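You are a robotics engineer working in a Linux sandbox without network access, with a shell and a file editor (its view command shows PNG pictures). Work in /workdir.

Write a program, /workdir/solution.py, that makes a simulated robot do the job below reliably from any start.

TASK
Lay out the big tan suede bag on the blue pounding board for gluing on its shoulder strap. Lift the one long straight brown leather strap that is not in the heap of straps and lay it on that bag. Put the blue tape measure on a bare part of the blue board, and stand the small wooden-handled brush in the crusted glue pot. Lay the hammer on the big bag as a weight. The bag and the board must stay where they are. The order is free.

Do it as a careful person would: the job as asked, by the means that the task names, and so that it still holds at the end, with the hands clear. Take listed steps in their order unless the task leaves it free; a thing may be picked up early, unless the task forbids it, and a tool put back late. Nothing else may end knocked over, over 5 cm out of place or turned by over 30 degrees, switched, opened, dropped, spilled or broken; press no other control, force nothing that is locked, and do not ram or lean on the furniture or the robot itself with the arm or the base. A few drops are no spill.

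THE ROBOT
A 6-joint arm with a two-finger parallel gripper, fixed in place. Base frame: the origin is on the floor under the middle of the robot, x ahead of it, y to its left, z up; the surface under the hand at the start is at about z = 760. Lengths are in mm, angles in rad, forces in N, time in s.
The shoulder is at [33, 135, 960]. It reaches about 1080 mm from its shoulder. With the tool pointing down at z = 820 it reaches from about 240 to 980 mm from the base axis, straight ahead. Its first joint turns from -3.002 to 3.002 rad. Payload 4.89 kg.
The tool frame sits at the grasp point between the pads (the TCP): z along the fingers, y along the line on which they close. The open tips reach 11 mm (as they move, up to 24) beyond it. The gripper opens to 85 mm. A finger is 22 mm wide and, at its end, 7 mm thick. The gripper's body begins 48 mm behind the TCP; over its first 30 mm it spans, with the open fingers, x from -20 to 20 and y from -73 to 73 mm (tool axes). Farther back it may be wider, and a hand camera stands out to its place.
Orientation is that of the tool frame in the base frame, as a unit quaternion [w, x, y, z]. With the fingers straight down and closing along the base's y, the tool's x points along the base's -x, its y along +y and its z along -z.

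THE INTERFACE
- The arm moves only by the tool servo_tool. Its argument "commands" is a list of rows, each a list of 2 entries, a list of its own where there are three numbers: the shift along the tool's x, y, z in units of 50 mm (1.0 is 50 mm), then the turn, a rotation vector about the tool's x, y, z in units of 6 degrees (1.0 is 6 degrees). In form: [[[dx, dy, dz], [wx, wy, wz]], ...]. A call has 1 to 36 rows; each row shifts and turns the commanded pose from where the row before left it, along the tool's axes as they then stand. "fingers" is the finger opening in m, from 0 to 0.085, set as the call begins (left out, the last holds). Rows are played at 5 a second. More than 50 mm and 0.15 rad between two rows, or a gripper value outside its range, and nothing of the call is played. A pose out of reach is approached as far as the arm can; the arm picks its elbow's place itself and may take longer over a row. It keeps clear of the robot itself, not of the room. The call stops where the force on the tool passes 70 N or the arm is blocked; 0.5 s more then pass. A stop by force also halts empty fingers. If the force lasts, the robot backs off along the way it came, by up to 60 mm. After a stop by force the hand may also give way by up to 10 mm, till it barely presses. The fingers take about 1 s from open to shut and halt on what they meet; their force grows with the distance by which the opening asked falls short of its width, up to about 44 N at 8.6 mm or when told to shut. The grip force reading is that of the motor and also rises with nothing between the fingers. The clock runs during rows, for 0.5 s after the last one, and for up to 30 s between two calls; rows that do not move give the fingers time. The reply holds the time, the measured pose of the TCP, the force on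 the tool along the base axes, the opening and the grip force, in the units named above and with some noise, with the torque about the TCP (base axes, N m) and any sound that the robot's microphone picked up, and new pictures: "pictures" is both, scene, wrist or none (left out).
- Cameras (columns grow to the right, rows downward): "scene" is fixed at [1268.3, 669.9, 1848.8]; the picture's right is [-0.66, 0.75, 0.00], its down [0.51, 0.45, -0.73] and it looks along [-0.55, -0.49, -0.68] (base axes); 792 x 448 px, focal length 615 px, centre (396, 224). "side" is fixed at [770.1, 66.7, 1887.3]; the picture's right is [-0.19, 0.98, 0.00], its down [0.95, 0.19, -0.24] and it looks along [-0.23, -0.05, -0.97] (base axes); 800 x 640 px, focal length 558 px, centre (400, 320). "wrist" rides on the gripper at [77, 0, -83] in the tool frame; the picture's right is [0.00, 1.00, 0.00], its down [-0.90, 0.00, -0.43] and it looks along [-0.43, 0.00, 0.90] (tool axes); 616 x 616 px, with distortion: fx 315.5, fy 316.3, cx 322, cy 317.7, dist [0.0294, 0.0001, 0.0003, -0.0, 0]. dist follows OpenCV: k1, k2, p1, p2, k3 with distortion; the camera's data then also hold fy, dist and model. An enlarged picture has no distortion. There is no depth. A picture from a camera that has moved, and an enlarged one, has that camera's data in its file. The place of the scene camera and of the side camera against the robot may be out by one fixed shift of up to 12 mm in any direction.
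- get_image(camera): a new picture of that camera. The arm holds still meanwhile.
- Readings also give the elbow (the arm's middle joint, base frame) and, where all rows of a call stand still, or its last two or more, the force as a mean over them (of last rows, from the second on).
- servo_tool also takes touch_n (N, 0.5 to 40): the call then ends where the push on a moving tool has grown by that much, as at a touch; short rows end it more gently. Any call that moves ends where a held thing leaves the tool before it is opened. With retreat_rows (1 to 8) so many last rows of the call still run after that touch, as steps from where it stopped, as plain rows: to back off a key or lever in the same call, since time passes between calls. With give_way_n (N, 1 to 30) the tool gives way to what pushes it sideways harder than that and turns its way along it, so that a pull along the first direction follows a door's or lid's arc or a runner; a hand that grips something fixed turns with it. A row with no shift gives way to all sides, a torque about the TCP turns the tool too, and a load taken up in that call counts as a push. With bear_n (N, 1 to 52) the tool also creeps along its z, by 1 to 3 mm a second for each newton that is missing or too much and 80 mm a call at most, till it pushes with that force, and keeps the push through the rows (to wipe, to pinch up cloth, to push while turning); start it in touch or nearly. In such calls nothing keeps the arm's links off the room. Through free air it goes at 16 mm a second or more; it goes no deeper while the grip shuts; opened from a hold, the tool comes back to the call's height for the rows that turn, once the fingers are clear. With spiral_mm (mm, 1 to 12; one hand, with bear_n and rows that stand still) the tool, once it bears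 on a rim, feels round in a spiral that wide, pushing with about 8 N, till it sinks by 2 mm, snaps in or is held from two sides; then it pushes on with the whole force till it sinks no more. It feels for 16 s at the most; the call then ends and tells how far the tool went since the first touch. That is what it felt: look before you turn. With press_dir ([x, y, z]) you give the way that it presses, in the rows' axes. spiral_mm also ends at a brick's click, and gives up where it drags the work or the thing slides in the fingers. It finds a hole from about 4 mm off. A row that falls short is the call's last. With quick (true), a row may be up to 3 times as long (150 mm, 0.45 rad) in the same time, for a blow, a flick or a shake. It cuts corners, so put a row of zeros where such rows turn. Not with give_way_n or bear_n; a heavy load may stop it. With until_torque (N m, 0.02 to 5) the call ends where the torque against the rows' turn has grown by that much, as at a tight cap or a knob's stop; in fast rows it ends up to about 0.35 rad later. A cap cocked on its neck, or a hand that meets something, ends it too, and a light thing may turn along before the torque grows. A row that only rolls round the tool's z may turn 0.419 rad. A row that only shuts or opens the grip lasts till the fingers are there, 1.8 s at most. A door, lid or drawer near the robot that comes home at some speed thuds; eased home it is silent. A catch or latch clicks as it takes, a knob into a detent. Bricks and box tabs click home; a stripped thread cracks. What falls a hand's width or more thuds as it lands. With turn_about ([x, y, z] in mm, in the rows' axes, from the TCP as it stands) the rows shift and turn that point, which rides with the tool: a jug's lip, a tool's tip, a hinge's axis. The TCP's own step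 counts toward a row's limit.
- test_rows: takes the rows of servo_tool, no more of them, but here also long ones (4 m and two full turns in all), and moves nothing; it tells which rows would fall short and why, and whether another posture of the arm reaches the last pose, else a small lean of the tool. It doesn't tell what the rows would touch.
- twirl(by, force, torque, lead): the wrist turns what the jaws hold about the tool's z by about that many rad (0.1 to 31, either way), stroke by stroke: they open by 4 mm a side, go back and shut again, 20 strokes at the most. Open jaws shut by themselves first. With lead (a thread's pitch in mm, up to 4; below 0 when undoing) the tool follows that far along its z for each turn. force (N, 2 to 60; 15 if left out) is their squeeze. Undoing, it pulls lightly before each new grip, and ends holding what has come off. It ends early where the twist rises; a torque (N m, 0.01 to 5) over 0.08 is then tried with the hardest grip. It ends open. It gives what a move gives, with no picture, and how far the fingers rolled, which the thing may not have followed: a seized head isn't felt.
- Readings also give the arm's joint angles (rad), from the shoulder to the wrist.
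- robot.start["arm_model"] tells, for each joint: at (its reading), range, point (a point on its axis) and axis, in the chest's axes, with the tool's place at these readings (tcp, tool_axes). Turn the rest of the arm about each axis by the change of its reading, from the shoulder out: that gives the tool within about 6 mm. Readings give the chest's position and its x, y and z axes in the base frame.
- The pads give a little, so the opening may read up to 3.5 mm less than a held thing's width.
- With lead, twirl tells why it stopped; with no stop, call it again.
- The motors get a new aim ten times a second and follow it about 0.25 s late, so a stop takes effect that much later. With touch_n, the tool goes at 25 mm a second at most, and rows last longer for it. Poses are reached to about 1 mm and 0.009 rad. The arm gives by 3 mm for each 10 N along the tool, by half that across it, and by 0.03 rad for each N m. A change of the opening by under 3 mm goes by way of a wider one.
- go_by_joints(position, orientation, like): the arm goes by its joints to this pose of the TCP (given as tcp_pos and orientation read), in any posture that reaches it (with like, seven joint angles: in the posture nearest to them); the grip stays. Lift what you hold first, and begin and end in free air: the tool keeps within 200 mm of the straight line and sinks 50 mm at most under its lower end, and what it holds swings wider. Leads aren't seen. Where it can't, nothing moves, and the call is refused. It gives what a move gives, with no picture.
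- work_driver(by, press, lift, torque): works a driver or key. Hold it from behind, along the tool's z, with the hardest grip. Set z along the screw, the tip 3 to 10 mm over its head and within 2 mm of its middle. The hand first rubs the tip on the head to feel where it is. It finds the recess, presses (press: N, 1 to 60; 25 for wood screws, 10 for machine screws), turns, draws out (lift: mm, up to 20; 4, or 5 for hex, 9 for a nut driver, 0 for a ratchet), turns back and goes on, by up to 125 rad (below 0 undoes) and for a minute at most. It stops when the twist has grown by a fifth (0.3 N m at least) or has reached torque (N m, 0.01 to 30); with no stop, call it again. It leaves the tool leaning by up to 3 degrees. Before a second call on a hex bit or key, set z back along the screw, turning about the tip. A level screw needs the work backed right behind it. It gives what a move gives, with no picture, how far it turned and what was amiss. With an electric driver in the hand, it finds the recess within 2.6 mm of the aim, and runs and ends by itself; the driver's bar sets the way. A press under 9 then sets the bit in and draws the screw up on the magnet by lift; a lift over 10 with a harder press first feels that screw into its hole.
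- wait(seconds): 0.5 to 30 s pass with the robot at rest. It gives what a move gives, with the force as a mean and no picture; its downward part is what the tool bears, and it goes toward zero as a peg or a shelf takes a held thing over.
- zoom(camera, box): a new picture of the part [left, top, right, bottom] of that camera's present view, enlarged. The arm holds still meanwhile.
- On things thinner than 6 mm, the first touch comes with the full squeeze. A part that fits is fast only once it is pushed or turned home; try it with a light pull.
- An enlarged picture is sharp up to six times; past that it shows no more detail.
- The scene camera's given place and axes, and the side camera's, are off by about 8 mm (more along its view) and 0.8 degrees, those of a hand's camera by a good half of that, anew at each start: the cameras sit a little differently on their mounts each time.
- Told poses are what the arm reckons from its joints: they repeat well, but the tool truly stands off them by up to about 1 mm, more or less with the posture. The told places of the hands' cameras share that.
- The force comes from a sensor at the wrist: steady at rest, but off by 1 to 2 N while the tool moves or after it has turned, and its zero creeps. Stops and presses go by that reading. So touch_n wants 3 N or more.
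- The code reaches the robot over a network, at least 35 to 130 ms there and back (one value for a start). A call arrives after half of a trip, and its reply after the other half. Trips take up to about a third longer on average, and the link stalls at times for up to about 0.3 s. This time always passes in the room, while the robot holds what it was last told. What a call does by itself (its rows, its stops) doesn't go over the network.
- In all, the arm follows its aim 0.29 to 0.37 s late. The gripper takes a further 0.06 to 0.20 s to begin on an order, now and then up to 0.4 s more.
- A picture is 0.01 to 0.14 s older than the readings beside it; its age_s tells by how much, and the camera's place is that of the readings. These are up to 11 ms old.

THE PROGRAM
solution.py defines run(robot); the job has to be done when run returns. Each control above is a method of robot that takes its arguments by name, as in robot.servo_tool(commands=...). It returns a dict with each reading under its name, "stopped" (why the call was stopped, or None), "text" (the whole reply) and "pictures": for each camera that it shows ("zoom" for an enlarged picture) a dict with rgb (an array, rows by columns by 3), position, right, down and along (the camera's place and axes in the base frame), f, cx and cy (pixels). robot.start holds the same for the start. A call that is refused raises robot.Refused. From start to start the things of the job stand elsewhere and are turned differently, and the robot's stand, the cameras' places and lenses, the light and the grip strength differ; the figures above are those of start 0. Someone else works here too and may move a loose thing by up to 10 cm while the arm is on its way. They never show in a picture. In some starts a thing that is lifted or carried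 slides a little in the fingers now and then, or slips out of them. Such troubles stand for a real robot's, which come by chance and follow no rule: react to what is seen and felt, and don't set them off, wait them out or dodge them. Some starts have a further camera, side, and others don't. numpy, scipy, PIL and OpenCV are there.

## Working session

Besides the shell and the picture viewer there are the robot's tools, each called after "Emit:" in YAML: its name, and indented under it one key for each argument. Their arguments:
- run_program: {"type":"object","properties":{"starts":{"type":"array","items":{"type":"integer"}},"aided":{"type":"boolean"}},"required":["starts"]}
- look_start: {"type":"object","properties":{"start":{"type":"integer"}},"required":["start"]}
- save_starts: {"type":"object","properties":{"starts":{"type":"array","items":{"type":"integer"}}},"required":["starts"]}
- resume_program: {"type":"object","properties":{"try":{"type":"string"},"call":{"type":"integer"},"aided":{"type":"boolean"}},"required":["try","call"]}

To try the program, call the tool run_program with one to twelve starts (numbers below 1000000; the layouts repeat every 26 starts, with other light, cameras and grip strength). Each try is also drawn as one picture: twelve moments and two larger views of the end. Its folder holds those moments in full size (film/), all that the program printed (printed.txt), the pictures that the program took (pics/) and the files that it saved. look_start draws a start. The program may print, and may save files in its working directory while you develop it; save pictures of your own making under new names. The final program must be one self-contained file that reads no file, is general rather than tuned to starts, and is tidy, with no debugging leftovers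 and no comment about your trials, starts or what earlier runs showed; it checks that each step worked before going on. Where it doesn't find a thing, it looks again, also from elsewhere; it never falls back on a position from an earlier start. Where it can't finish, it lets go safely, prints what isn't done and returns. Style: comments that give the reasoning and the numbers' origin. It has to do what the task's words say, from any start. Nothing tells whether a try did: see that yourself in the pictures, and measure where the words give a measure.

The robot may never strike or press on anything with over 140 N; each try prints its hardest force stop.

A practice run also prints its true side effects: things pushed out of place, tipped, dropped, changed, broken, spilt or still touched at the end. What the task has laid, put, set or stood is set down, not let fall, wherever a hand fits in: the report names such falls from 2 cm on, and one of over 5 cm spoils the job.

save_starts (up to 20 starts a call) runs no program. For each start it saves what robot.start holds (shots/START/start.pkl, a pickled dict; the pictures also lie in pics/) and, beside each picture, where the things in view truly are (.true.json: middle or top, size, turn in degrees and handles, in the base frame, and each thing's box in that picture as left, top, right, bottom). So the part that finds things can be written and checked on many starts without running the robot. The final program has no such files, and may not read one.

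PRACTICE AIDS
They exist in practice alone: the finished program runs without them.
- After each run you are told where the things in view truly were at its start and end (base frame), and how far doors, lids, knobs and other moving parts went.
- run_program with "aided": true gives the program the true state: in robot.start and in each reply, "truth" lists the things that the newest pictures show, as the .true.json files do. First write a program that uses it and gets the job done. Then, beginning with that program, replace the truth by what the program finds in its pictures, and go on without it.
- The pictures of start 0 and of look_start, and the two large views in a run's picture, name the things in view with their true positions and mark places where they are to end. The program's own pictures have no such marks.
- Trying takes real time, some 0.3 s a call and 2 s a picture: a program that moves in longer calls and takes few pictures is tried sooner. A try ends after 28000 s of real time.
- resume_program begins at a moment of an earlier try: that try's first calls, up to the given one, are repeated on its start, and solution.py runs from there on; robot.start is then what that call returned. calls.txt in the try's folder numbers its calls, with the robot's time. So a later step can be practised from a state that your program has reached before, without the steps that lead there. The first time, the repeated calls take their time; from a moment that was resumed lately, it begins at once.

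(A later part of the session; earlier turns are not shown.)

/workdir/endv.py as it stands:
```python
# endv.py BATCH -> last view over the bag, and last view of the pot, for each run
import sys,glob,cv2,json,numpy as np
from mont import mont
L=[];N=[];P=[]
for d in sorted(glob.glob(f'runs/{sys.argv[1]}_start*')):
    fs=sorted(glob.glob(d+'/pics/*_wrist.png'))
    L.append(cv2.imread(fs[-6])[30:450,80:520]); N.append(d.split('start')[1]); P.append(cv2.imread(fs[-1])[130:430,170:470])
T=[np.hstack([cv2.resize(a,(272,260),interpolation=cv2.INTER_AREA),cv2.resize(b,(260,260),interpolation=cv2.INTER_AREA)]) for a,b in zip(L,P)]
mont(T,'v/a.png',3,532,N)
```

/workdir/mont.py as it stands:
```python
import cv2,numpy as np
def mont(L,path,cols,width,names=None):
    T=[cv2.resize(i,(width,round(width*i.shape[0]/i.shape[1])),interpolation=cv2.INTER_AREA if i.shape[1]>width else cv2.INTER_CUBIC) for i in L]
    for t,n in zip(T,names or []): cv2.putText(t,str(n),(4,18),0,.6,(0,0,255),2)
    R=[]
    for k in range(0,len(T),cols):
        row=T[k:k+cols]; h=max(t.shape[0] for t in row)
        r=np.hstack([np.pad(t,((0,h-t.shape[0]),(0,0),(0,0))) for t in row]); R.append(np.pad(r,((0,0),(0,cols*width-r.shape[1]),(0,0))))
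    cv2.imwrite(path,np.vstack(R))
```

```bash
cd /workdir && cmp solution.py fallback_058.py && echo same && python endv.py 059; for r in 702110 702193; do echo == $r; awk 'NR>=55 && NR<=150{d=$2-p; p=$2; printf "%s:%.1f%s ", $1,d,($4=="get_image"?"P":"")}' runs/059_start$r/calls.txt | sed -E 's/[0-9]+:[0-9.]+ [0-9]+:1\.[0-3] ([0-9]+):0\.[0-3]P/[\1]/g'; echo; done; grep -nE "open\(|pickle|truth|imwrite|TODO" solution.py
```

```text
same
== 702110
55:93.0 56:0.1P 57:1.2 [60] 61:1.0 62:5.7 63:1.1 64:0.9 65:1.9 66:1.9 67:4.1 68:1.1 69:5.8 70:1.7 71:1.9 [74] [77] [80] 81:7.5 [84] 85:1.1 86:5.3 87:1.9 88:0.8 89:1.1 90:1.7 91:0.9 92:6.3 93:1.9 94:1.7 95:1.1 96:6.7 97:1.7 98:2.1 [101] [104] [107] [110] 111:7.0 [114] 115:1.1 116:5.3 117:1.7 118:0.9 119:0.9 120:1.9 121:0.9 122:5.1 123:2.3 [126] 127:3.2 128:0.9 129:1.1 130:4.4 131:0.9 132:2.3 133:0.9 134:1.5 135:1.5 136:3.1 [139] [142] [145] [148] 149:2.1 150:1.1 
== 702193
55:89.2 56:0.1P 57:1.1 58:5.7 59:1.1 60:0.9 61:1.9 62:1.9 63:5.9 64:1.2 65:6.1 66:1.7 67:1.9 [70] 71:5.3 72:1.9 73:0.1P [76] 77:5.6 [80] 81:1.1 82:5.2 83:1.9 84:0.9 85:0.9 86:1.9 87:2.3 [90] 91:3.5 92:0.9 93:1.1 94:4.5 95:0.9 96:2.3 97:1.0 98:1.7 99:1.5 100:3.3 [103] [106] [109] 110:2.1 111:5.9 112:1.9 113:1.3 114:1.5 [117] 118:2.5 119:0.9 120:1.1 121:5.0 122:0.9 123:2.4 124:0.9 125:1.7 126:1.5 127:2.3 [130] [133] [136] [139] [142] [145] [148] 149:2.2 150:1.1 
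```

View /workdir/v/a.png

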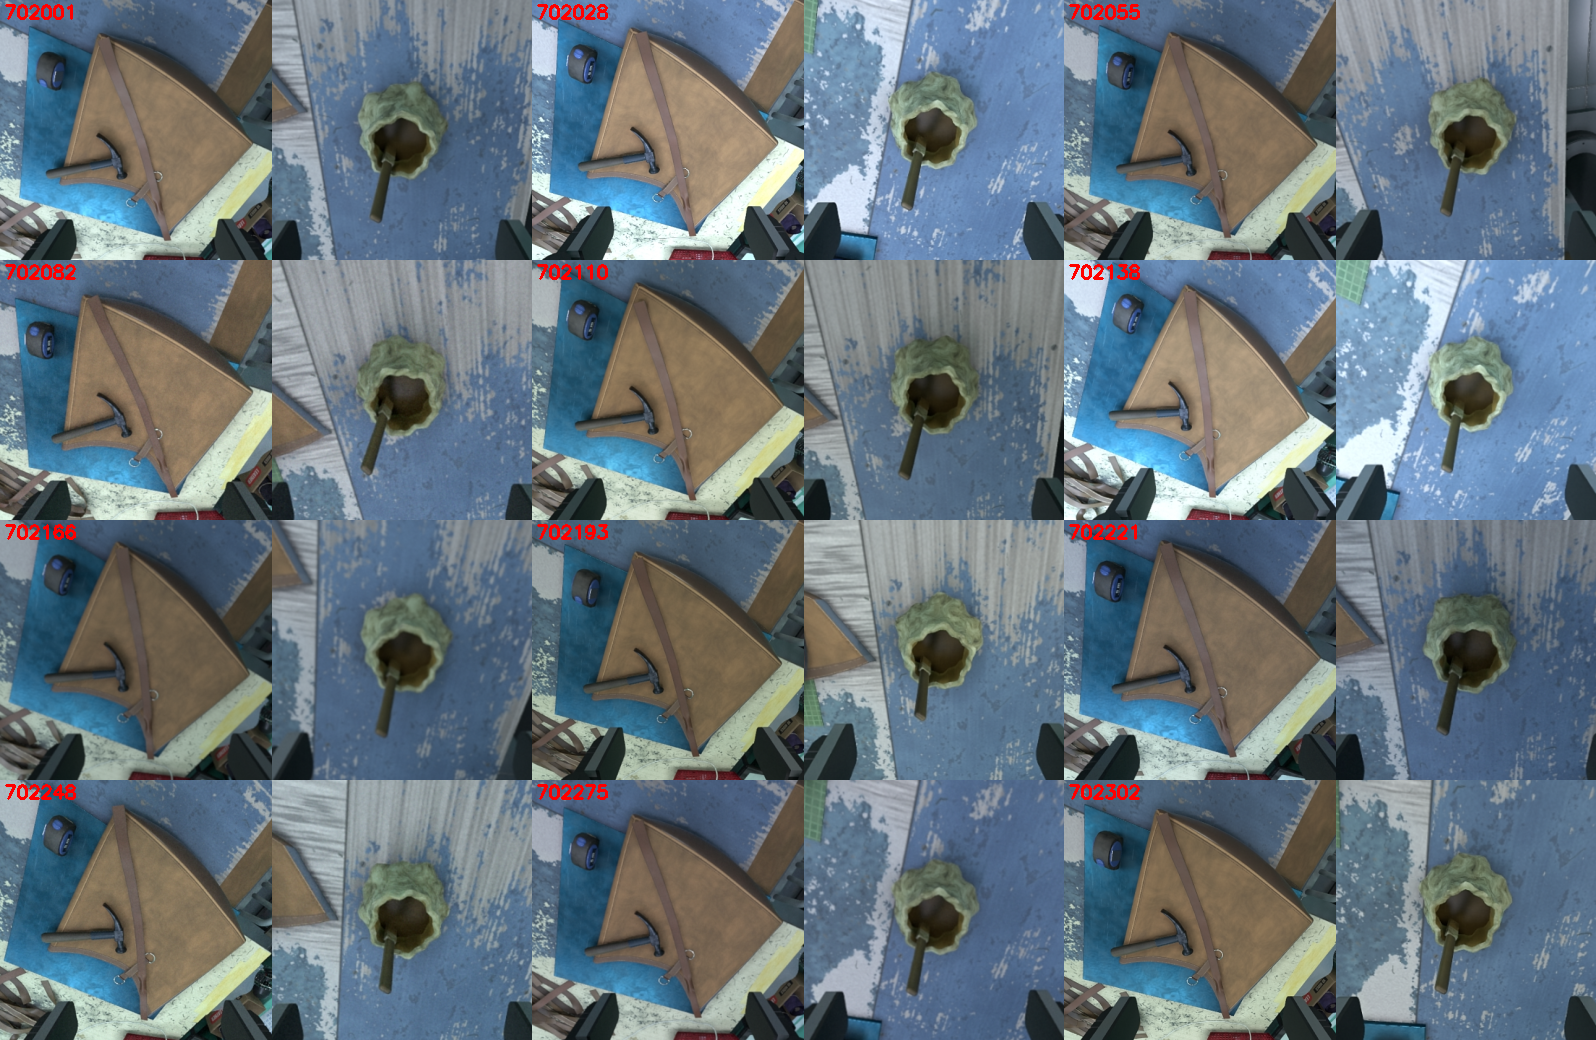

